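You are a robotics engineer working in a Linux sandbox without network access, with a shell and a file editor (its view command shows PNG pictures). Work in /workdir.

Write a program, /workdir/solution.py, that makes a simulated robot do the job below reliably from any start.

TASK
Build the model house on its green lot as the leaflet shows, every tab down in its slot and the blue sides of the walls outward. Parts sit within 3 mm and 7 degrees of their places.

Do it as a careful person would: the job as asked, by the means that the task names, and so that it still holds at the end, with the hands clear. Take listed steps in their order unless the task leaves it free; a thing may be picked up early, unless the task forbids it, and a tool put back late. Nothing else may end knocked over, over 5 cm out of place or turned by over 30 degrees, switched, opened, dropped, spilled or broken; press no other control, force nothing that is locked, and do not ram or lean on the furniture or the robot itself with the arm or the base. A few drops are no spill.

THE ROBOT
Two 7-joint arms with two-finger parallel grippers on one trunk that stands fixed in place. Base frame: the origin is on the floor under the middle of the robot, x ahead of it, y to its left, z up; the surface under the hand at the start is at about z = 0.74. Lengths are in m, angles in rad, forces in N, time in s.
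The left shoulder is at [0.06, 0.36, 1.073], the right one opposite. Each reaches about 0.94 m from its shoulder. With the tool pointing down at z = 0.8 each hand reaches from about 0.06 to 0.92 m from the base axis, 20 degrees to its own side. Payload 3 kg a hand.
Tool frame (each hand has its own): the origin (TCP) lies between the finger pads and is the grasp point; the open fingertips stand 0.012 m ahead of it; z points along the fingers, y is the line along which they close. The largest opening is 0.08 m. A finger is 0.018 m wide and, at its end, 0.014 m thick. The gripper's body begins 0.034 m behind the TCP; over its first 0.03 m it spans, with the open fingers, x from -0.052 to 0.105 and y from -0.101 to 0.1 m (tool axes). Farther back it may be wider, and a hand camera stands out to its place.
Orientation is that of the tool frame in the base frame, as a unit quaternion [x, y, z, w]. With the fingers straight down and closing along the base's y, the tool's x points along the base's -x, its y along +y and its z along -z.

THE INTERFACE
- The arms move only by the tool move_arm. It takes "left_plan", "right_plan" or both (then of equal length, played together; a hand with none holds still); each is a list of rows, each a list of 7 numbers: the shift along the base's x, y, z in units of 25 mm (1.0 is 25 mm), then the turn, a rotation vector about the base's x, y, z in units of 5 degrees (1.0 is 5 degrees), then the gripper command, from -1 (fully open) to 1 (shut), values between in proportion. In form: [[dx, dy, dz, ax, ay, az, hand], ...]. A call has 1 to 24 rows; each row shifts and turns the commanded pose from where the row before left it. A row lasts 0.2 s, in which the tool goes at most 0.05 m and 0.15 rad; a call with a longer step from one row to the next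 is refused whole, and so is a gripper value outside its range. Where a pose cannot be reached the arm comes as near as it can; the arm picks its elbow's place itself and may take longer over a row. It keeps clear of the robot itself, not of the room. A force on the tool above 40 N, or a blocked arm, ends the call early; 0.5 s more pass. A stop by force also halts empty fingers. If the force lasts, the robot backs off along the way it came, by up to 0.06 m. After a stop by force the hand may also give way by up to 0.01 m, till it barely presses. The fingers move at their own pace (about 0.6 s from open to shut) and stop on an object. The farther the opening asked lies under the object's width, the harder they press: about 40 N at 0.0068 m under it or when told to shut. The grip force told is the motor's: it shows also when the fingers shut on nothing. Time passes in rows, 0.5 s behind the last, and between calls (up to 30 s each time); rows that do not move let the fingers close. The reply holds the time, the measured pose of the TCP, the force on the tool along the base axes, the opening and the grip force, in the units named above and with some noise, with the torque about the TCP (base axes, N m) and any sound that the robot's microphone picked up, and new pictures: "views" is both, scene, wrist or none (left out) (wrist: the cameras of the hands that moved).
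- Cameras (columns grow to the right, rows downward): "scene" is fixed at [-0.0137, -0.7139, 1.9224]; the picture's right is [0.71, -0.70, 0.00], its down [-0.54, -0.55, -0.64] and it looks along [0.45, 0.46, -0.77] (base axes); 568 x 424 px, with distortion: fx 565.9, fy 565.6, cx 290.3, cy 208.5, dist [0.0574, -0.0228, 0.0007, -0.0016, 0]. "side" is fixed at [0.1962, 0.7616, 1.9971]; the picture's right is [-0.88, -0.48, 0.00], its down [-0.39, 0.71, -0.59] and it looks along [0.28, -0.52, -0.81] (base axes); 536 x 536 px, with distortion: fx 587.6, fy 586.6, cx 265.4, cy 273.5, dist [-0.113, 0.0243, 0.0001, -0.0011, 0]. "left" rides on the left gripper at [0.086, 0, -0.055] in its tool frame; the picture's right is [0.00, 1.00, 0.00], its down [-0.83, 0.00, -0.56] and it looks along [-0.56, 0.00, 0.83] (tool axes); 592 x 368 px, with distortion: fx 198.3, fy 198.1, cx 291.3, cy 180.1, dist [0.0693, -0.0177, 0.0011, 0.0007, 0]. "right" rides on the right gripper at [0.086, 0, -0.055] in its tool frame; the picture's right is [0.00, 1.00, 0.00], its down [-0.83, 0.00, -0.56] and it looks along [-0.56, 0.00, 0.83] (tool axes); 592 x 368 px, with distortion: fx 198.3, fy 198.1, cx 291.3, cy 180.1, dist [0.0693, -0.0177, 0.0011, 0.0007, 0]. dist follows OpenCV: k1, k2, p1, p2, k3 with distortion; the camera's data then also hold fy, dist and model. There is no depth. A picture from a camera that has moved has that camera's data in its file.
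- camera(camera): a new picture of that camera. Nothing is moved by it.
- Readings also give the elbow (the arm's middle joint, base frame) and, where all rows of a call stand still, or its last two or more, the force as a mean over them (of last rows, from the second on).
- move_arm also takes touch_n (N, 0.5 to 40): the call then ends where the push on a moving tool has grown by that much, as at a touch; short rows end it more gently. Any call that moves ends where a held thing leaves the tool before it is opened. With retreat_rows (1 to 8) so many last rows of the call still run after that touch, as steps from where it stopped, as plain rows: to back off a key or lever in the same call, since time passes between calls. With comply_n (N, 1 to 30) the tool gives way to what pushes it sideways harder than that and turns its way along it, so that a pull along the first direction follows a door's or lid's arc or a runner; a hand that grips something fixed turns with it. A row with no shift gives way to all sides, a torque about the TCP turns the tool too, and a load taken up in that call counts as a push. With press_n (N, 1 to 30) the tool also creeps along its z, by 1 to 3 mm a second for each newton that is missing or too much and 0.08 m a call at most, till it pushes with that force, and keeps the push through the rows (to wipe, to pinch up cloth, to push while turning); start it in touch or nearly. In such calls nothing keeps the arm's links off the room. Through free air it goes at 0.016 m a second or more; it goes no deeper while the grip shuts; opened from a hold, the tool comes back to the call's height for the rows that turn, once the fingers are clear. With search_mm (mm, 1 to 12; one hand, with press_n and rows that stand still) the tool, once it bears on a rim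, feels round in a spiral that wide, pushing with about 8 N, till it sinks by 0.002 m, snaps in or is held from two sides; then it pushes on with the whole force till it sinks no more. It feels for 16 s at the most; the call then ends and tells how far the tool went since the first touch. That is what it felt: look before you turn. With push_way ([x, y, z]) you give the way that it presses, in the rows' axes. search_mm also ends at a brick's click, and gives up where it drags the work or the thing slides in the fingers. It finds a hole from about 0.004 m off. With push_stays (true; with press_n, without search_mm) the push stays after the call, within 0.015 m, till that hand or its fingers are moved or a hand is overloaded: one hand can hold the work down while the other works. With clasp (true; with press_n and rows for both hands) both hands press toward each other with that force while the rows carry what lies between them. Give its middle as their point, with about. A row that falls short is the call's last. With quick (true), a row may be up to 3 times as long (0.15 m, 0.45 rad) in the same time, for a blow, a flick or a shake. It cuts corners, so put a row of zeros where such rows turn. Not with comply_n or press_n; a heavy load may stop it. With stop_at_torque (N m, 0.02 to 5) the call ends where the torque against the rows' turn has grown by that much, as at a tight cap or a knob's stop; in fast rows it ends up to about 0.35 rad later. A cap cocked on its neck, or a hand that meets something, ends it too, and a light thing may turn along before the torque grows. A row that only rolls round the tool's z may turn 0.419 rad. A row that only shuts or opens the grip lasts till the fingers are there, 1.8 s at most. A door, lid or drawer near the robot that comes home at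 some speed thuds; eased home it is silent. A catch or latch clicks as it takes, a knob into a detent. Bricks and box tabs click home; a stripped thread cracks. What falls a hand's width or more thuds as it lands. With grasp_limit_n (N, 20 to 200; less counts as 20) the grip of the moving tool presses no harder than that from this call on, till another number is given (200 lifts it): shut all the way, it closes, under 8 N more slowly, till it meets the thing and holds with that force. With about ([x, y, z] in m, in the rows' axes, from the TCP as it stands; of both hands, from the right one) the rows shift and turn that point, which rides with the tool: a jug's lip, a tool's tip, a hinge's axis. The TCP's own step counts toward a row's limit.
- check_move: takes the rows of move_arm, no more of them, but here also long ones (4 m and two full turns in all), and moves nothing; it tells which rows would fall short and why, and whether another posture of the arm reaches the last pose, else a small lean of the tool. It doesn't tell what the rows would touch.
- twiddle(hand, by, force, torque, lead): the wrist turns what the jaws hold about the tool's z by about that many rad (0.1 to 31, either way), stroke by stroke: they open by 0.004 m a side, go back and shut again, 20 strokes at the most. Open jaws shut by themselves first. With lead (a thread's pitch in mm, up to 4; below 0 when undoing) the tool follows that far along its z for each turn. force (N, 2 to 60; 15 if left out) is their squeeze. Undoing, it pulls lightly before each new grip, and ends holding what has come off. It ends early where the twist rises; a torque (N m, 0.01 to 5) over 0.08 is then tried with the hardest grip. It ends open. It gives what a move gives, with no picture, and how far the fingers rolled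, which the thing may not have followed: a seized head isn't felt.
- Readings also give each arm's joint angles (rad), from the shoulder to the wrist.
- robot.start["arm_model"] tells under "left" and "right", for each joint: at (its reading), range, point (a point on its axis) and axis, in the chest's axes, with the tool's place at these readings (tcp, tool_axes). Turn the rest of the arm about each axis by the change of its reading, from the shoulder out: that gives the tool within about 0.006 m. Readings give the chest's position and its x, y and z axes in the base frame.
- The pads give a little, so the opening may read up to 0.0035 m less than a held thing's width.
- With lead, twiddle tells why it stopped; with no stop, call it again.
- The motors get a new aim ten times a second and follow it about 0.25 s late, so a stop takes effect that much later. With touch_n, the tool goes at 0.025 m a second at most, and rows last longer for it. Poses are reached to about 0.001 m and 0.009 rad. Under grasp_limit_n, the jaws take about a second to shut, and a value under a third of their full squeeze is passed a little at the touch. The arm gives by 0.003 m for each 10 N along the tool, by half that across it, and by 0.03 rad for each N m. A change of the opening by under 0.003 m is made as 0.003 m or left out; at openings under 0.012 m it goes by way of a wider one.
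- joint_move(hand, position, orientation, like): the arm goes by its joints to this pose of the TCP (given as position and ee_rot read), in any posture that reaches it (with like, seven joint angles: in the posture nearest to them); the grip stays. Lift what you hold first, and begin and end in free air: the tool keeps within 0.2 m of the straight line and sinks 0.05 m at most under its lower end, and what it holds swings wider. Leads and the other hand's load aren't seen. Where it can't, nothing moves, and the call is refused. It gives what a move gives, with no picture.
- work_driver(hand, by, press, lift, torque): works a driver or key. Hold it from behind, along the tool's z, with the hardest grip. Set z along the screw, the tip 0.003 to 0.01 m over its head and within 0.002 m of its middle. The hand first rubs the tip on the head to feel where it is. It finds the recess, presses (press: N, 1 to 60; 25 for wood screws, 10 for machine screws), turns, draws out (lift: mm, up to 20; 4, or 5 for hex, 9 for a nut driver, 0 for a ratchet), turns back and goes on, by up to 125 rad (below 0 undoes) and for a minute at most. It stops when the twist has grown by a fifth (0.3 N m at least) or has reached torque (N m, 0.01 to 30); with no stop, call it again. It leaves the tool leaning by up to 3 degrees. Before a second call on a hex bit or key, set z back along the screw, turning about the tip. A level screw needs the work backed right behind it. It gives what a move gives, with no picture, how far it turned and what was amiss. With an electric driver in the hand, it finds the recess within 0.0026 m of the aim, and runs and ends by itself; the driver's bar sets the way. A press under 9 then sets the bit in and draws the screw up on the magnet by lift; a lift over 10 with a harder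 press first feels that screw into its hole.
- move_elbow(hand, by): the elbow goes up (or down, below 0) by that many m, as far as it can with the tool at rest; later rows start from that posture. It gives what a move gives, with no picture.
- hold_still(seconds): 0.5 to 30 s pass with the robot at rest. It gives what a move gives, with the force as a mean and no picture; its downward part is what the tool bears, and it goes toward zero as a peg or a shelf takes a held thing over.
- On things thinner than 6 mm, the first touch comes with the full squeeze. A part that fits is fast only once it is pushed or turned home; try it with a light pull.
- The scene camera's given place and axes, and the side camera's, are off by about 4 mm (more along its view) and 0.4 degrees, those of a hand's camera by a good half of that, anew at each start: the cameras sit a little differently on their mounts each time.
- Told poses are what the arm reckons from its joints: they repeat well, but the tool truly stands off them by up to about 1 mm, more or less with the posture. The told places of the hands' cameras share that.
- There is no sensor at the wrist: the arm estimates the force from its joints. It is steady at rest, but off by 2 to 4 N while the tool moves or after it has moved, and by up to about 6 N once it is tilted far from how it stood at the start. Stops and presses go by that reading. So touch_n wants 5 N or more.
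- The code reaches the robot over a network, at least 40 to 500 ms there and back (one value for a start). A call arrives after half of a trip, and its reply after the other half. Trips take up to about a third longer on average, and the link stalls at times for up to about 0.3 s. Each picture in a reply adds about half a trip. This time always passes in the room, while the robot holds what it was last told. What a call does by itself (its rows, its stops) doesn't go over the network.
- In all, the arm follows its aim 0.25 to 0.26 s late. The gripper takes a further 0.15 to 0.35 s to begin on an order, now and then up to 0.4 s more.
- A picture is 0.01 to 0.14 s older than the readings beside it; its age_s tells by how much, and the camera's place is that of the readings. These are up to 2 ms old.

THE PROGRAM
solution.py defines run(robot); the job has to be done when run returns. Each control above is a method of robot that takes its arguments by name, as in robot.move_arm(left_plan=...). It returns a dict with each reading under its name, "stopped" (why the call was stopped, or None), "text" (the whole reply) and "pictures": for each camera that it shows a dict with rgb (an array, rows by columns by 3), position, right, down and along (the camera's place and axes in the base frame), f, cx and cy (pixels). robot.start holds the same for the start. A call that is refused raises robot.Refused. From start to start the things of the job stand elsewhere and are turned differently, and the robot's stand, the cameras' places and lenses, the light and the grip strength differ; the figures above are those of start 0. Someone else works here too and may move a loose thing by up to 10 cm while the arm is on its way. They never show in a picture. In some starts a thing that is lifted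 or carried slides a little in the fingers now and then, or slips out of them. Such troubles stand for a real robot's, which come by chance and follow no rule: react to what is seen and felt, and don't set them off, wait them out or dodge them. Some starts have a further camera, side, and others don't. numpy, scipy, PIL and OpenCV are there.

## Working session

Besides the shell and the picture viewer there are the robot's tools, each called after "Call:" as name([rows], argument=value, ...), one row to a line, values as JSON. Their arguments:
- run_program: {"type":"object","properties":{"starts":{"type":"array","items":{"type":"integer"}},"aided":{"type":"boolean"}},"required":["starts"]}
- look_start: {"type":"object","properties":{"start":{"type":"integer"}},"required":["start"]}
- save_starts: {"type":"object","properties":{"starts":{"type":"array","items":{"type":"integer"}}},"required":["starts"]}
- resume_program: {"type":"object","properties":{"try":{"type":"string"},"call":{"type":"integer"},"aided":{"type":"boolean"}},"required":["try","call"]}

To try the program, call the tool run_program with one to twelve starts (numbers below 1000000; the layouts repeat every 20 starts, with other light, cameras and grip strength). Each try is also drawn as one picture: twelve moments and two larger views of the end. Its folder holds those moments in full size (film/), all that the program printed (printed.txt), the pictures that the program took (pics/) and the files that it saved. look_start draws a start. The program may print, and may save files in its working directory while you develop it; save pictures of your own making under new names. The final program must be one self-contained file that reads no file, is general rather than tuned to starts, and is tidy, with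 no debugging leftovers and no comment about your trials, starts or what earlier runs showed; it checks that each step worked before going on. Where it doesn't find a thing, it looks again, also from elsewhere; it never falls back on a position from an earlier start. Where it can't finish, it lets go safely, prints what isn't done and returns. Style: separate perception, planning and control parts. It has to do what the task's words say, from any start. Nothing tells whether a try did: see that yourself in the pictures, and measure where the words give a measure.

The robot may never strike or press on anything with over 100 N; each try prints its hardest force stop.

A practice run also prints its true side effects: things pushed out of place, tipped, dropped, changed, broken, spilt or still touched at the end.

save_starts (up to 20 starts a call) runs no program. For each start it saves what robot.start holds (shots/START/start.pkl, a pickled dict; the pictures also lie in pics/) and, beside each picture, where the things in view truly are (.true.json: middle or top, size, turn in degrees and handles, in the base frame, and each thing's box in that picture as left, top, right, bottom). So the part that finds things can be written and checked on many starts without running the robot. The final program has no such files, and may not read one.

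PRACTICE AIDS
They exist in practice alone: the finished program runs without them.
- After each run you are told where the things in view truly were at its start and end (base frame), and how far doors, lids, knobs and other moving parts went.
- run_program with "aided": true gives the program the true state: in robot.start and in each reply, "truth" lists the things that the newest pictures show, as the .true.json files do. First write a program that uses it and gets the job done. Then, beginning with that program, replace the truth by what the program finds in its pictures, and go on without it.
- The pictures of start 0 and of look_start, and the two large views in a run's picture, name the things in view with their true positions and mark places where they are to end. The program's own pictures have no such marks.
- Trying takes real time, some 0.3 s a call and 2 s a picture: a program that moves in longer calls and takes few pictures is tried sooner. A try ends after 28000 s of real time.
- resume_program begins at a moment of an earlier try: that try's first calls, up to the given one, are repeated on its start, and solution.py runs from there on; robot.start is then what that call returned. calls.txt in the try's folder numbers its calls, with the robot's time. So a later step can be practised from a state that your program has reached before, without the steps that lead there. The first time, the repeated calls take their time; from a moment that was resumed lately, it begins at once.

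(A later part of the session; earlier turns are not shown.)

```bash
            rise, dip = [np.arccos(np.clip((a ** 2 + stretch ** 2 - b ** 2) / (2 * a * stretch), -1, 1))
                         for a, b in ((self.upper, self.fore), (self.fore, self.upper))]
            forearm = np.cos(dip + self.kink) * line - np.sin(dip + self.kink) * up
        hinge = np.cross(outward, along)
        return SimpleNamespace(
            wrist=wrist, elbow=self.shoulder + self.upper * (np.cos(rise) * line + np.sin(rise) * up), hinge=hinge,
            outward=outward, spare=self.upper + self.fore - stretch[..., 0],
            bend=np.arccos(np.clip(dot(forearm, along), -1, 1)),
            twist=np.arccos(np.clip(dot(np.cross(up, line), hinge), -1, 1)))

    def roll(self, tools, links):
        """The last joint's angle from the middle of its range."""
        side = tools[..., :3, 0]
        angle = np.arctan2(-dot(side, links.hinge), -dot(side, links.outward))
        return (angle - self.roll_middle + np.pi) % (2 * np.pi) - np.pi

    def strain(self, tools):
        """How awkward these tool poses are for the arm; infinite where it cannot take them."""
        links = self.links(tools[..., :3, 3], tools[..., :3, 2])
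        roll = np.abs(self.roll(tools, links)) / self.roll_limit
        able = ((links.spare > 0.006) & (links.spare < 0.46) & (links.bend > 0.15) & (links.bend < 2.7)
                & (links.twist < 2.0) & (roll < 0.93) & (links.wrist[..., 0] > 0.2))
        strain = (1.5 * np.exp(-np.abs(links.spare) / 0.015) + np.exp((links.spare - 0.46) / 0.04)
                  + 2 * np.exp(-links.bend / 0.22) + 0.5 * links.twist ** 2 + 0.2 * roll ** 2 + 1.5 * roll ** 12)
        return np.where(able, strain, np.inf)

    def sweep(self, start, goal):
        """Tool poses on a straight line, turning the way round that the last joint allows."""
        ends = np.array([start, goal])
        rolls = self.roll(ends, self.links(ends[:, :3, 3], ends[:, :3, 2])) + self.roll_middle
        swing = max(abs(rolls[1] - rolls[0]), angle_between(start, goal))
        count = int(max(distance_between(start, goal) / 0.02, swing / 0.14)) + 1
        share = np.arange(1, count + 1)[:, None] / count
        positions = start[:3, 3] + share * (goal[:3, 3] - start[:3, 3])
        along = unit(start[:3, 2] + share * (goal[:3, 2] - start[:3, 2]) - 0.4 * share * (1 - share) * EZ)
        links, angles = self.links(positions, along), rolls[0] + share * (rolls[1] - rolls[0])
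        side = -np.cos(angles) * links.outward - np.sin(angles) * links.hinge
        return frames(np.cross(along, side), along, positions)

    def shape(self, tool, opening):
        """The arm's parts with the tool at this pose, fingers first."""
        links = self.links(tool[:3, 3], tool[:3, 2])
        limbs = [Thing(LIMB, shift(far) @ bring(EZ, near - far))
                 for far, near in ((links.wrist, links.elbow), (links.elbow, self.shoulder))]
        return [*gripper(tool, opening), Thing(WRIST, shift(links.wrist) @ bring(EZ, links.hinge)), *limbs]


def gripper(tool, opening):
    return [*fingers(tool, opening), Thing(PALM, tool)]


def backed(tool, distance):
    return tool @ shift(0, 0, -distance)


class Obstacles:
    """Things to keep clear of, and the table under them if one is given."""

    def __init__(self, things, table=None):
        self.things, self.floor = things, table.height if table else -np.inf
        self.middles = np.array([thing.middle for thing in things]).reshape(-1, 3)
        self.radii = np.array([thing.kind.body.radius for thing in things])

    def room(self, movers, plenty=6 * MM):
        """The least clearance that the movers have beyond their margins, told up to `plenty`."""
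        least = plenty
        for mover in movers:
            body, margin = mover.kind.body, MARGINS.get(mover.kind, 0)
            least = min(least, lowest(mover.kind, mover.pose) - self.floor - margin)
            rough = body.distance(apply(inverse(mover.pose), self.middles)) - self.radii
            for k in np.flatnonzero(rough < least + margin):
                if least < 0:
                    return least
                thing = self.things[k]
                least = min(least, gap(body, mover.pose, thing.kind.body, thing.pose, least + margin) - margin)
        return least

    def hidden(self, points, eye):
        hidden = np.zeros(len(points), bool)
        way = points.mean(0) - eye
        nearest = eye + np.clip((self.middles - eye) @ way / (way @ way), 0, 1)[:, None] * way
        spread = np.linalg.norm(points - points.mean(0), axis=1).max()
        for k in np.flatnonzero(np.linalg.norm(self.middles - nearest, axis=1) < self.radii + spread):
            inward = inverse(self.things[k].pose)
            hidden |= self.things[k].kind.body.hides(apply(inward, points), apply(inward, eye), 1 * MM)
        return hidden


class Grasps:
    """Ways to hold a part: tool poses in its frame, the widths held, and what speaks against each."""

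    # Points on the gripper's leading surfaces; the last column tells which finger they ride with.
    PROBES = np.array(
        [(x, y, -34, 0) for x in (-17, 17) for y in range(-100, 101, 10)]
        + [(*corner, 0) for corner in box(17, 101, (-100, -100)) [::2] + box((-52, 110), 15, (-80, -48))]
        + [(x, side * y, z, side) for side in (-1, 1) for x in (-9, 9) for y, z in ((3, 12), (17, 12), (29, -22))],
        np.float32)

    def __init__(self, poses, widths, costs):
        self.poses, self.widths, self.costs = np.array(poses), np.array(widths), np.array(costs)

    def probes(self, tools, chosen):
        points = self.PROBES[:, :3] * np.float32(MM) + (
            self.widths[chosen, None] / 2 * self.PROBES[:, 3])[..., None].astype(np.float32) * EY.astype(np.float32)
        tools = tools.astype(np.float32)
        return points @ tools[:, :3, :3].transpose(0, 2, 1) + tools[:, None, :3, 3]


@lru_cache(None)
def grasps_of(kind):
    poses, widths, costs = [], [], []
    weight, angles = kind.skin.point.mean(0), np.arange(24)[:, None] * 15 * DEG
    for point, axis, width in kind.grips:
        point = np.array(point) * MM
        first = EY if abs(axis[2]) > 0.99 else unit(axis * axis[2] - EZ)
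        along = np.cos(angles) * first + np.sin(angles) * np.cross(axis, first)
        lever = np.linalg.norm((point - weight) * (1, 1, 0.3))
        for back in (0, 4 * MM, 8 * MM, 10.8 * MM):
            for tool in frames(axis, along, point - back * along):
                x, y, z = np.abs(apply(inverse(tool), kind.body.wire) - (0, 0, -70 * MM)).T
                if not ((x < 20 * MM) & (y < 103 * MM) & (z < 38 * MM)).any():
                    poses += [tool, tool @ HALF_TURN[1]]
                    widths += [width * MM] * 2
                    costs += [lever / 0.025 + 0.8 * (back / 0.01) ** 2] * 2
    return Grasps(poses, widths, costs)


class Destination:
    """Poses in which a part may be let go, what speaks against each, and the side it comes in from."""

    def __init__(self, seats, costs, side=np.zeros(3)):
        self.seats, self.costs, self.side = np.array(seats), np.array(costs, float), side


def in_order(costs, tries):
    """Indices of the finite costs, cheapest first."""
    order = np.argsort(costs, axis=None)[:tries]
    return zip(*np.unravel_index(order[np.isfinite(costs.take(order))], costs.shape))


def cheapest(plans, among):
    """The cheapest of the first few plans, or None."""
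    return min(itertools.islice(filter(None, plans), among), key=lambda plan: plan.cost, default=None)


def tightness(room):
    return 1.5 * (1 - room / (6 * MM)) ** 2


class Transfer:
    """Plans how one part gets from where it is to a destination: in one hand, or handed to the other."""

    def __init__(self, world, arms, part, destination):
        self.world, self.arms, self.part, self.destination = world, arms, part, destination
        self.scene = Obstacles(world.known(part), world.table)
        self.relief = Relief(world.known(part), world.table)
        self.relief.heights = cv2.erode(self.relief.heights, np.ones((3, 3), np.uint8))
        self.itself = Obstacles([Thing(part.kind, np.eye(4))])
        self.grasps = grasps_of(part.kind)
        for name in ('seat_costs', 'openings', 'can_pick', 'can_place'):
            setattr(self, name, lru_cache(None)(getattr(self, name)))

    def rough_costs(self, arm, at, grasps):
        """What speaks against each grasp with the part at this pose, by the quick tests alone."""
        tools = at @ grasps.poses
        costs = np.where(tools[:, 2, 2] < -0.4, 3.4 * (1 + tools[:, 2, 2]), np.inf)
        live = np.flatnonzero(np.isfinite(costs))
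        costs[live] += arm.strain(tools[live])
        live = np.flatnonzero(np.isfinite(costs))
        points = grasps.probes(tools[live], live)
        costs[live[(points[..., 2] < self.relief.at(points) - 0.5 * MM).any(1)]] = np.inf
        return costs

    def seat_costs(self, arm, grasps):
        return np.array([self.rough_costs(arm, seat, grasps) for seat in self.destination.seats]
                        ) + self.destination.costs[:, None]

    def openings(self, n):
        """The openings, widest first, with which the gripper gets on and off the part in this grasp."""
        grasp, width = self.grasps.poses[n], self.grasps.widths[n]
        if Obstacles([Thing(FINGER, finger.pose) for finger in fingers(grasp, width + 1.5 * MM)]).room(
                self.itself.things, 1 * MM) < 0:
            return []
        return [opening for opening in np.clip([width + 16 * MM, width + 9 * MM], 14 * MM, WIDEST)
                if all(self.itself.room(gripper(backed(grasp, back), opening), 1 * MM) >= 0
                       for back in (0, 0.012, 0.028))]

    def way_room(self, arm, tool, opening, *others):
        """The room for the hand at a tool pose, on its way back from there, and at some other poses."""
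        least = 6 * MM
        for at in (tool, backed(tool, 0.015), backed(tool, BACK_OFF), *others):
            least = min(least, self.scene.room(arm.shape(at, opening)) if np.isfinite(arm.strain(at)) else -1)
            if least < 0:
                break
        return least

    def can_pick(self, arm, n):
        tool = self.part.pose @ self.grasps.poses[n]
        plans = []
        for opening in self.openings(n):
            room = self.way_room(arm, tool, opening, shift(0, 0, 0.03) @ tool)
            if room >= 0:
                slack = (opening - self.grasps.widths[n]) / 2
                plans.append(SimpleNamespace(arm=arm, tool=tool, opening=opening, width=self.grasps.widths[n],
                                             cost=tightness(min(room, slack))))
        return cheapest(plans, 2)

    def can_place(self, arm, k, n):
        return self.openings(n) and self.placing(arm, k, self.grasps.poses[n], self.grasps.widths[n])

    def placing(self, arm, k, grasp, width):
        seat, opening = self.destination.seats[k], np.clip(width + 9 * MM, 14 * MM, WIDEST)
        room = self.way_room(arm, seat @ grasp, opening, shift(self.destination.side + 0.03 * EZ) @ seat @ grasp)
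        return SimpleNamespace(seat=seat, index=k, opening=opening, cost=tightness(room)) if room >= 0 else None

    def direct(self):
        """A grasp with which one hand can both take the part and put it in its place."""
        picks = np.array([self.rough_costs(arm, self.part.pose, self.grasps) for arm in self.arms]) + self.grasps.costs
        costs = picks[:, None] + np.array([self.seat_costs(arm, self.grasps) for arm in self.arms])

        def plans():
            for a, k, n in in_order(costs, 2500):
                pick = self.can_pick(self.arms[a], n)
                place = pick and self.can_place(self.arms[a], k, n)
                if place:
                    yield SimpleNamespace(pick=pick, cost=costs[a, k, n] + pick.cost + place.cost)

        return cheapest(plans(), 14)

    def by_handover(self):
        """A grasp with which one hand can take the part and pass it to the other."""
        costs = np.array([self.rough_costs(arm, self.part.pose, self.grasps) for arm in self.arms]) + self.grasps.costs

        def plans():
            tried = []
            for a, n in in_order(costs, 600):
                grasp = self.grasps.poses[n]
                repeated = any(a == b and distance_between(grasp, other) < 8 * MM and angle_between(grasp, other) < 0.4
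                               for b, other in tried)
                pick = not repeated and len(tried) < 30 and self.can_pick(self.arms[a], n)
                if pick:
                    tried.append((a, grasp))
                    passing = self.handover(self.arms[a], grasp, pick.width)
                    if passing:
                        yield SimpleNamespace(pick=pick, cost=costs[a, n] + pick.cost + passing.cost + 2.5)

        return cheapest(plans(), 4)

    def pick(self):
        plans = [self.direct()]
        if not plans[0] or plans[0].cost > 7:
            plans.append(self.by_handover())
        plan = cheapest(plans, 2)
        return plan and plan.pick

    def place(self, arm, grasp, width):
        """The seat to which this arm can bring the part, held as it is."""
        costs = self.seat_costs(arm, Grasps([grasp], [width], [0]))[:, 0]

        def plans():
            for k, in in_order(costs, 200):
                place = self.placing(arm, k, grasp, width)
                if place:
                    place.cost += costs[k]
                    yield place

        return cheapest(plans(), 6)

    def handover(self, giver, grasp, width):
        """Where the giver holds the part out, and how the other hand takes it so that it can place it."""
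        taker = next(arm for arm in self.arms if arm is not giver)
        seats = self.seat_costs(taker, self.grasps)
        relative = inverse(grasp) @ self.grasps.poses
        costs = seats.min(0) + self.grasps.costs + 0.8 * (relative[:, 2, 2] - 0.1) ** 2
        live = np.flatnonzero(np.isfinite(costs))
        points = self.grasps.probes(relative[live], live)
        for piece in gripper(np.eye(4), width):
            distances = piece.kind.body.distance(apply(inverse(piece.pose), points.reshape(-1, 3)))
            costs[live[(distances.reshape(points.shape[:2]) < 3 * MM).any(1)]] = np.inf
        release = min(width + 9 * MM, WIDEST)
        holding = Obstacles(gripper(np.eye(4), width) + gripper(np.eye(4), release)[:2]
                            + gripper(shift(0, 0, -0.02), release) + gripper(shift(0, 0, -BACK_OFF), release))

        def plans():
            meetings = 0
            for n, in in_order(costs, 150):
                for opening in self.openings(n)[:1]:
                    room = min(holding.room(gripper(backed(relative[n], back), opening), 8 * MM)
                               for back in (0, 0.02, BACK_OFF)) - 2 * MM
                    place = room >= 0 and cheapest((self.can_place(taker, k, n) for k, in in_order(seats[:, n], 6)), 1)
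                    if place and meetings < 12:
                        meetings += 1
                        meeting = self.meeting(giver, taker, relative[n], inverse(grasp), max(opening, release))
                        if meeting:
                            yield SimpleNamespace(
                                giver_tool=meeting.tool, grasp=self.grasps.poses[n], width=self.grasps.widths[n],
                                opening=opening, release=release,
                                cost=costs[n] + tightness(room) + place.cost + meeting.cost)

        return cheapest(plans(), 3)

    def meeting(self, giver, taker, relative, load, opening):
        """A pose for the giver's tool, low over the table, in which both arms are at ease."""
        turns = MEETING_TURNS[(MEETING_TURNS @ relative)[:, 2, 2] < 0.2]
        spots = np.array([(x, y, self.world.table.height + z) for x in (0.42, 0.52, 0.62)
                          for y in (-0.24, -0.12, 0, 0.12, 0.24) for z in (0.13, 0.19, 0.27)])
        tools = np.repeat(turns[None], len(spots), 0)
        tools[..., :3, 3] = spots[:, None]
        below = self.relief.at(spots) - self.world.table.height
        costs = giver.strain(tools) + (8 * (spots[:, 2] - spots[:, 2].min()) + 10 * below)[:, None]
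        live = np.isfinite(costs)
        costs[live] += taker.strain(tools[live] @ relative)
        for index in in_order(costs, 60):
            tool, taking = tools[index], tools[index] @ relative
            starts = backed(tool, BACK_OFF), backed(taking, BACK_OFF)
            giving = giver.shape(tool, opening)
            if (np.isfinite(giver.strain(starts[0]) + taker.strain(starts[1]))
                    and self.scene.room(giving + taker.shape(taking, opening) + [Thing(self.part.kind, tool @ load)],
                                        0.02) >= 0.02
                    and Obstacles(giving[3:]).room(taker.shape(taking, opening)[2:], 0.02) >= 0.02):
                return SimpleNamespace(tool=tool, cost=costs[index])
        return None


MEETING_TURNS = np.array([bring(EZ, way) @ spin for way in sphere_points(60) if way[2] < 0.2 for spin in ANY_TURN[::2]])


def seat_on_lot(world, step):
    """The destination of one step of the leaflet."""
    kind, at, side = step
    stops = [np.eye(4), *kind.leans]
    return Destination([world.lot.pose @ at @ stop @ twin for stop in stops for twin in kind.twins],
                       np.repeat(1.5 * np.arange(len(stops)), len(kind.twins)),
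                       world.lot.pose[:3, :2] @ side * 14 * MM)


def free_ground(world, part):
    """A destination on the bare table, well away from everything and from the edges."""
    table, rested = world.table, rested_pose(part, world.table)
    lying = rested if angle_between(rested, part.pose) < 40 * DEG else part.pose
    middle = apply(lying, part.kind.body.middle)
    spots = table.grid((0.36, table.low[1] + 0.12), (0.76, table.high[1] - 0.12), 0.03).reshape(-1, 3)
    free = np.min([thing.kind.body.distance(apply(inverse(thing.pose), spots + 0.005 * EZ))
                   for thing in world.known(part)], 0) - part.kind.body.radius
    costs = 2 * np.linalg.norm((spots - middle)[:, :2], axis=1) + 4 * np.exp(-free / 0.03)
    seats = []
    for k in np.argsort(costs)[:8]:
        for spin in ANY_TURN[::6]:
            seat = shift(spots[k]) @ spin @ shift(-middle) @ lying
            seats.append(shift(0, 0, table.height - lowest(part.kind, seat)) @ seat)
    return Destination(seats, np.repeat(np.sort(costs)[:8], 4))


def hover_pose(world, part, seat, side):
    """The lowest pose above and beside its seat in which the part is clear of everything."""
    scene = Obstacles(world.known(part), world.table)
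    poses = [shift(side + height * MM * EZ) @ seat for height in range(22, 130, 4)]
    return next((at for at in poses if scene.room([Thing(part.kind, at)], 9 * MM) >= 8 * MM), poses[-1])


def plan_route(arm, start, goal, opening, load, scene):
    """Legs of tool poses (up, across, down) on the lowest way that is clear, or None.

    load is the part in the hand, posed in the tool's frame.
    """
    def clear(tools, wanted):
        for tool in tools:
            movers = arm.shape(tool, opening) + ([Thing(load.kind, tool @ load.pose)] if load else [])
            if scene.room(movers, wanted + 1 * MM) < wanted:
                return False
        return True

    far = np.linalg.norm((goal - start)[:2, 3]) > 0.05
    bottom = max(min(start[2, 3], goal[2, 3]), scene.floor + (0.12 if far and not load else 0))
    for wanted in (0.012, 0.004) if load else (0.022, 0.006):
        for height in np.arange(bottom, scene.floor + 0.42, 0.02):
            up, over = [shift(0, 0, max(0, height - end[2, 3])) @ end for end in (start, goal)]
            across = arm.sweep(up, over)
            if np.isfinite(arm.strain(across[len(across) // 4:])).all() and clear([up, over, *across[::-1]], wanted):
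                rise, fall = between(start, up, 0.02, 1), between(over, goal, 0.02, 1)
                if clear(rise[1:], -3 * MM) and clear(fall, -3 * MM):
                    return [leg for leg, length in ((rise, up[2, 3] - start[2, 3]), (list(across), 1),
                                                    (fall, over[2, 3] - goal[2, 3])) if length > 1e-6]
    return None


def camera_tool(position, yaw, pitch):
    """The tool pose that puts the camera here, heading along yaw and pitched this far up from straight down."""
    axes = np.array([[0, 1, 0], [1, 0, 0], [0, 0, -1.0]]).T
    return shift(position) @ turn(EZ, yaw) @ turn(EY, -pitch) @ pose(axes) @ inverse(CAMERA_ON_TOOL)


@lru_cache(None)
def sight_poses():
    """Lines of sight onto the origin, and tool poses with the camera at the origin that look along them."""
    lines, tools, askew = [], [], []
    for azimuth, elevation, aside in itertools.product(np.arange(0, 360, 15) * DEG, np.array([24, 36, 48, 60, 74]) * DEG,
                                                       (-28 * DEG, 0, 28 * DEG)):
        lines.append(np.r_[np.cos(elevation) * np.array([np.cos(azimuth), np.sin(azimuth)]), -np.sin(elevation)])
        tools.append(camera_tool(np.zeros(3), azimuth + aside, 104 * DEG - elevation))
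        askew.append(abs(aside))
    return np.array(lines), np.array(tools), np.array(askew)


def plan_view(arm, start, points, distance, scene, screens, avoid=(), elevation=50):
    """A tool pose from which the camera sees these points, from a side unlike the lines to avoid."""
    lines, tools, askew = [np.concatenate([array] * 2) for array in sight_poses()]
    ranges = np.repeat([distance, 1.3 * distance], len(lines) // 2)
    eyes = points.mean(0) - ranges[:, None] * lines
    tools[:, :3, 3] += eyes
    costs = (arm.strain(tools) + askew + 2 * (ranges / distance - 1) + (np.arcsin(-lines[:, 2]) / DEG - elevation) ** 2 / 900
             + np.linalg.norm(tools[:, :3, 3] - start[:3, 3], axis=1) + 0.1 * (3 - (tools * start)[:, :3, :3].sum((1, 2))))
    for line in avoid:
        costs += 3 * np.exp(-(np.arccos(np.clip(lines @ line, -1, 1)) / (35 * DEG)) ** 2)

    def plans():
        for k, in in_order(costs, 250):
            if scene.room(arm.shape(tools[k], WIDEST), 0.026) >= 0.025:
                yield SimpleNamespace(arm=arm, tool=tools[k], cost=costs[k] + 5 * screens.hidden(points, eyes[k]).mean())

    return cheapest(plans(), 30)
E
cat > src/e_control.py <<'E'


# =============================================================================================
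# Control
# =============================================================================================

# Strides and swings per row of 0.2 s.
TRAVEL, CARRY, CAREFUL, GUARDED, CREEP = (0.045, 0.145), (0.022, 0.1), (0.008, 0.05), (0.0025, 0.02), (0.001, 0.01)
TOUCH = 9.0


class Hand:
    """One arm and its gripper: moves them, and keeps track of what they were told and what they hold."""

    def __init__(self, rig, name):
        self.rig, self.name, self.arm, self.eye = rig, name, Arm(name, rig.robot.start), Eye()
        self.aim, self.opening = self.tool, 80 * MM
        self.part = self.grasp = self.held_width = None

    @property
    def tool(self):
        reading = self.rig.reading
        return pose(Rotation.from_quat(reading[self.name + '_ee_rot']).as_matrix(), reading[self.name + '_position'])

    @property
    def width(self):
        return self.rig.reading[self.name + '_gripper_width']

    @property
    def shape(self):
        return self.arm.shape(self.tool, self.width)

    def rows(self, poses):
        rows, last = [], self.aim
        for at in poses:
            step = difference(at, last)
            rows.append([*(step[:3] / 0.025).tolist(), *(step[3:] / (5 * DEG)).tolist(), 1 - float(self.opening) / 0.04])
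            last = at
        return rows

    def play(self, poses, **guards):
        """Play one pose per row. Returns why the robot stopped early, or None."""
        for first in range(0, len(poses), 24):
            some = poses[first:first + 24]
            reply = self.rig.robot.move_arm(**{self.name + '_plan': self.rows(some)}, **guards)
            self.rig.reading = reply
            self.aim = self.tool if reply['stopped'] or 'commanded pose is now' in reply['text'] else some[-1]
            if self.part:
                self.part.pose = self.tool @ self.grasp
                if self.width < 0.45 * self.held_width or 'left the tool' in (reply['stopped'] or ''):
                    part, self.part = self.part, None
                    raise Dropped(part)
            if reply['stopped']:
                return reply['stopped']
        return None

    def timed(self, poses, pace, start=None):
        """One pose per row along a path, at a pace; it comes to rest at the end."""
        path = [self.aim if start is None else start, *poses]
        spans = [max(distance_between(a, b) / pace[0], angle_between(a, b) / pace[1], 1e-9) for a, b in zip(path, path[1:])]
        marks, timed = np.r_[0, np.cumsum(spans)], []
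        for mark in np.linspace(0, marks[-1], int(np.ceil(marks[-1])) + 1)[1:]:
            k = min(np.searchsorted(marks, mark), len(spans))
            timed.append(nudge(path[k - 1], difference(path[k], path[k - 1]) * (mark - marks[k - 1]) / spans[k - 1]))
        return timed + [path[-1]]

    def follow(self, legs, pace):
        """Go through free air, and check that the hand got there."""
        poses = []
        for leg in legs:
            poses += self.timed(leg, pace, poses[-1] if poses else None)
        if self.play(poses):
            raise Setback('the %s hand was stopped on its way' % self.name)
        if distance_between(self.tool, poses[-1]) > 5 * MM or angle_between(self.tool, poses[-1]) > 3 * DEG:
            raise Setback('the %s hand could not reach its goal' % self.name)

    def feel(self, *stages):
        """Go to each (pose, pace) in turn, stopping at a touch. Returns whether something was touched."""
        poses = []
        for goal, pace in stages:
            poses += self.timed([goal], pace, poses[-1] if poses else None)
        return bool(self.play(poses, touch_n=TOUCH))

    def set_opening(self, opening):
        self.opening = opening
        self.play([self.aim])

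    def take(self, part, width):
        """Close on a part, and check by the opening that it is between the fingers."""
        self.set_opening(0)
        if not max(width - 5 * MM, 1 * MM) < self.width < width + 4 * MM:
            raise Setback('the fingers did not close on the ' + part.kind.name)
        self.part, self.grasp, self.held_width = part, inverse(self.tool) @ part.pose, self.width

    def let_go(self, opening):
        self.part = None
        self.set_opening(opening)


class Dropped(Setback):
    def __init__(self, part):
        super().__init__('the %s slipped out of the fingers' % part.kind.name)
        self.part = part


class Rig:
    """The robot: its two hands and its latest readings."""

    def __init__(self, robot):
        self.robot, self.reading = robot, robot.start
        self.hands = [Hand(self, name) for name in ('left', 'right')]

    def other(self, hand):
        return self.hands[hand is self.hands[0]]

    def hand_of(self, arm):
        return next(hand for hand in self.hands if hand.arm is arm)

    def move_both(self, goals):
        """Both empty hands at once, on straight lines high above the table."""
        paths = [hand.timed(hand.arm.sweep(hand.aim, goal), TRAVEL) for hand, goal in zip(self.hands, goals)]
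        count = max(map(len, paths))
        paths = [path + path[-1:] * (count - len(path)) for path in paths]
        for first in range(0, count, 24):
            self.reading = self.robot.move_arm(**{hand.name + '_plan': hand.rows(path[first:first + 24])
                                                  for hand, path in zip(self.hands, paths)})
            for hand, path in zip(self.hands, paths):
                hand.aim = hand.tool if self.reading['stopped'] else path[first:first + 24][-1]
            if self.reading['stopped']:
                raise Setback('the hands were stopped on their way')

    def picture(self, hand, table):
        picture = self.robot.camera(camera=hand.name)['pictures'][hand.name]
        return View(hand.eye, picture, fingers(hand.tool, hand.width) + self.other(hand).shape, table)
E
sed -i 's/self.part.pose = self.tool @ self.grasp/self.part.pose = self.tool @ self.load/; s/self.part = self.grasp = self.held_width = None/self.part = self.load = self.held_width = None/; s/self.part, self.grasp, self.held_width = part/self.part, self.load, self.held_width = part/' src/e_control.py
```

```text
(no output)
```

```bash
cd /workdir && wc -l src/*.py && cat dev/build.sh && cat src/a_geometry.py
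```

```text
  210 src/a_geometry.py
  305 src/b_kit.py
  651 src/c_perception.py
  460 src/d_planning.py
  134 src/e_control.py
 1760 total
#!/bin/bash
cd /workdir; cat src/[a-z]_*.py > dev/sol.py
[ "$1" = "final" ] && cp dev/sol.py solution.py
[ "$1" = "dev" ] && cat dev/sol.py dev/hooks.py > solution.py
exit 0
"""Builds the model house on its lot with two arms.

Sections: geometry, the kit, perception, planning, control, the job.
Poses are 4 x 4 matrices in the base frame, in metres; shapes are written in millimetres.
"""
import itertools
from functools import cached_property, lru_cache
from types import SimpleNamespace

import cv2
import numpy as np
from scipy.spatial import ConvexHull
from scipy.spatial.transform import Rotation

cv2.setNumThreads(1)

# =============================================================================================
# Geometry
# =============================================================================================

MM = 0.001
DEG = np.pi / 180
EX, EY, EZ = np.eye(3)


def unit(v):
    v = np.asarray(v, float)
    return v / np.maximum(np.linalg.norm(v, axis=-1, keepdims=True), 1e-12)


def dot(a, b):
    return (a * b).sum(-1)


def pose(rotation=None, position=None):
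    T = np.eye(4)
    if rotation is not None:
        T[:3, :3] = rotation
    if position is not None:
        T[:3, 3] = position
    return T


def frames(across, along, positions):
    """Many poses at once, from their y axes, z axes and origins."""
    across, along, positions = np.broadcast_arrays(across, along, positions)
    T = np.zeros(along.shape[:-1] + (4, 4))
    T[..., :3, :], T[..., 3, 3] = np.stack([np.cross(across, along), across, along, positions], -1), 1
    return T


def shift(*vector):
    return pose(position=np.hstack(vector))


def turn(axis, angle=1.0):
    return pose(cv2.Rodrigues(np.asarray(axis, float) * angle)[0])


def inverse(T):
    return pose(T[:3, :3].T, -T[:3, :3].T @ T[:3, 3])


def apply(T, points):
    return points @ T[:3, :3].T + T[:3, 3]


def rotvec(R):
    return Rotation.from_matrix(R[:3, :3]).as_rotvec()


def bring(a, b):
    """The smallest turn that brings direction a onto direction b."""
    axis = np.cross(a, b)
    if np.linalg.norm(axis) < 1e-9:
        axis = np.cross(a, [0.6, 0.8, 0.0] if abs(a[2]) > 0.5 else EZ)
    return turn(unit(axis), np.arccos(np.clip(np.dot(unit(a), unit(b)), -1, 1)))


def angle_between(A, B):
    return np.arccos(np.clip(((A[:3, :3] * B[:3, :3]).sum() - 1) / 2, -1, 1))


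def distance_between(A, B):
    return np.linalg.norm(A[:3, 3] - B[:3, 3])


def heading(T):
    return np.arctan2(T[1, 0], T[0, 0])


def flat_pose(x, y, z, yaw):
    return shift(x, y, z) @ turn(EZ, yaw)


def nudge(T, step):
    """The pose shifted by step[:3] and turned about its own origin by step[3:]."""
    return pose(turn(step[3:])[:3, :3] @ T[:3, :3], T[:3, 3] + step[:3])


def difference(A, B):
    """The step that nudges B into A."""
    return np.r_[A[:3, 3] - B[:3, 3], rotvec(A[:3, :3] @ B[:3, :3].T)]


def between(A, B, stride, swing):
    """Poses on the straight way from A (left out) to B, at most stride and swing apart."""
    step = difference(B, A)
    count = int(max(1, np.ceil(np.linalg.norm(step[:3]) / stride), np.ceil(np.linalg.norm(step[3:]) / swing)))
    return [nudge(A, step * (k + 1) / count) for k in range(count)]


def along_line(a, b, spacing):
    count = max(1, int(round(np.linalg.norm(b - a) / spacing)))
    return a + (np.arange(count)[:, None] + 0.5) / count * (b - a)


def sphere_points(count):
    steps = np.arange(count) + 0.5
    height, angle = 1 - 2 * steps / count, steps * np.pi * (1 + 5 ** 0.5)
    return np.c_[np.sqrt(1 - height ** 2) * np.cos(angle), np.sqrt(1 - height ** 2) * np.sin(angle), height]


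class Solid:
    """A convex polyhedron, given by its corners in millimetres."""

    def __init__(self, corners, paint=None, rounded=False):
        hull = ConvexHull(np.asarray(corners, float) * MM)
        self.points = hull.points[hull.vertices]
        self.rounded = rounded
        planes = []
        for plane in hull.equations:
            if not planes or np.abs(np.array(planes) - plane).max(1).min() > 1e-6:
                planes.append(plane)
        self.planes = np.array(planes)
        self.faces, self.sides = [], {}
        for k, plane in enumerate(self.planes):
            ring = np.flatnonzero(np.abs(self.points @ plane[:3] + plane[3]) < 1e-7)
            spokes = self.points[ring] - self.points[ring].mean(0)
            ring = ring[np.argsort(np.arctan2(spokes @ np.cross(plane[:3], spokes[0]), spokes @ spokes[0]))]
            self.faces.append(ring)
            for a, b in zip(ring, np.roll(ring, -1)):
                self.sides.setdefault((min(a, b), max(a, b)), []).append(k)
        self.paints = [paint(plane[:3]) if callable(paint) else paint for plane in self.planes]

    def wire(self, spacing):
        """Corners and points along the edges."""
        lines = [along_line(self.points[a], self.points[b], spacing) for a, b in self.sides
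                 if np.linalg.norm(self.points[a] - self.points[b]) > spacing]
        return np.vstack([self.points] + lines)


class Body:
    """A union of convex solids, for tests of clearance and of sight."""

    def __init__(self, solids, spacing=5 * MM):
        self.solids = solids
        self.planes = np.vstack([s.planes for s in solids]).astype(np.float32)
        self.firsts = np.cumsum([0] + [len(s.planes) for s in solids[:-1]])
        self.corners = np.vstack([s.points for s in solids])
        self.wire = np.vstack([s.wire(spacing) for s in solids])
        self.low, self.high = self.corners.min(0), self.corners.max(0)
        self.middle = (self.low + self.high) / 2
        self.radius = np.linalg.norm(self.corners - self.middle, axis=1).max()

    def heights(self, points):
        return self.planes[:, :3] @ points.T.astype(np.float32) + self.planes[:, 3:]

    def distance(self, points):
        """Signed distance of points (in the body's frame) from it; never overestimated."""
        return np.maximum.reduceat(self.heights(points), self.firsts).min(0)

    def nearest(self, points, within):
        near = ((points > self.low - within) & (points < self.high + within)).all(1)
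        return min(within, self.distance(points[near]).min()) if near.any() else within

    def hides(self, points, eye, slack=0.25 * MM):
        """Which points the body hides from the eye (both in the body's frame)."""
        start = self.heights(points) + slack
        fall = start - (self.heights(eye[None]) + slack)
        crossing = start / np.where(np.abs(fall) < 1e-9, 1e-9, fall)
        enter = np.maximum.reduceat(np.where(fall > -1e-9, crossing, 0), self.firsts)
        leave = np.minimum.reduceat(np.where(fall > -1e-9, 1, crossing), self.firsts)
        return (np.maximum(enter, 0) < np.minimum(leave, 1)).any(0)


def gap(body_a, pose_a, body_b, pose_b, within=0.03):
    """Clearance between two placed bodies, told up to `within`; below zero where they overlap."""
    relative = inverse(pose_b) @ pose_a
    middle = apply(relative, body_a.middle)
    if np.linalg.norm(middle - np.clip(middle, body_b.low, body_b.high)) > body_a.radius + within:
        return within
    return min(body_b.nearest(apply(relative, body_a.wire), within),
               body_a.nearest(apply(inverse(relative), body_b.wire), within))


def box(x, y, z):
    """Corners of a box; each argument is a span or a half-width."""
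    return list(itertools.product(*[(-s, s) if np.isscalar(s) else s for s in (x, y, z)]))


def slab(outline, y):
    """Corners of an outline in the x-z plane, drawn out along y."""
    return [(x, side, z) for x, z in outline for side in ((-y, y) if np.isscalar(y) else y)]


def lathe(profile, sides=16):
    """Corners of a profile of (radius, height) pairs, spun about z."""
    angles = np.arange(sides) * 2 * np.pi / sides
    return [(r * np.cos(a), r * np.sin(a), z) for r, z in profile for a in angles]
```

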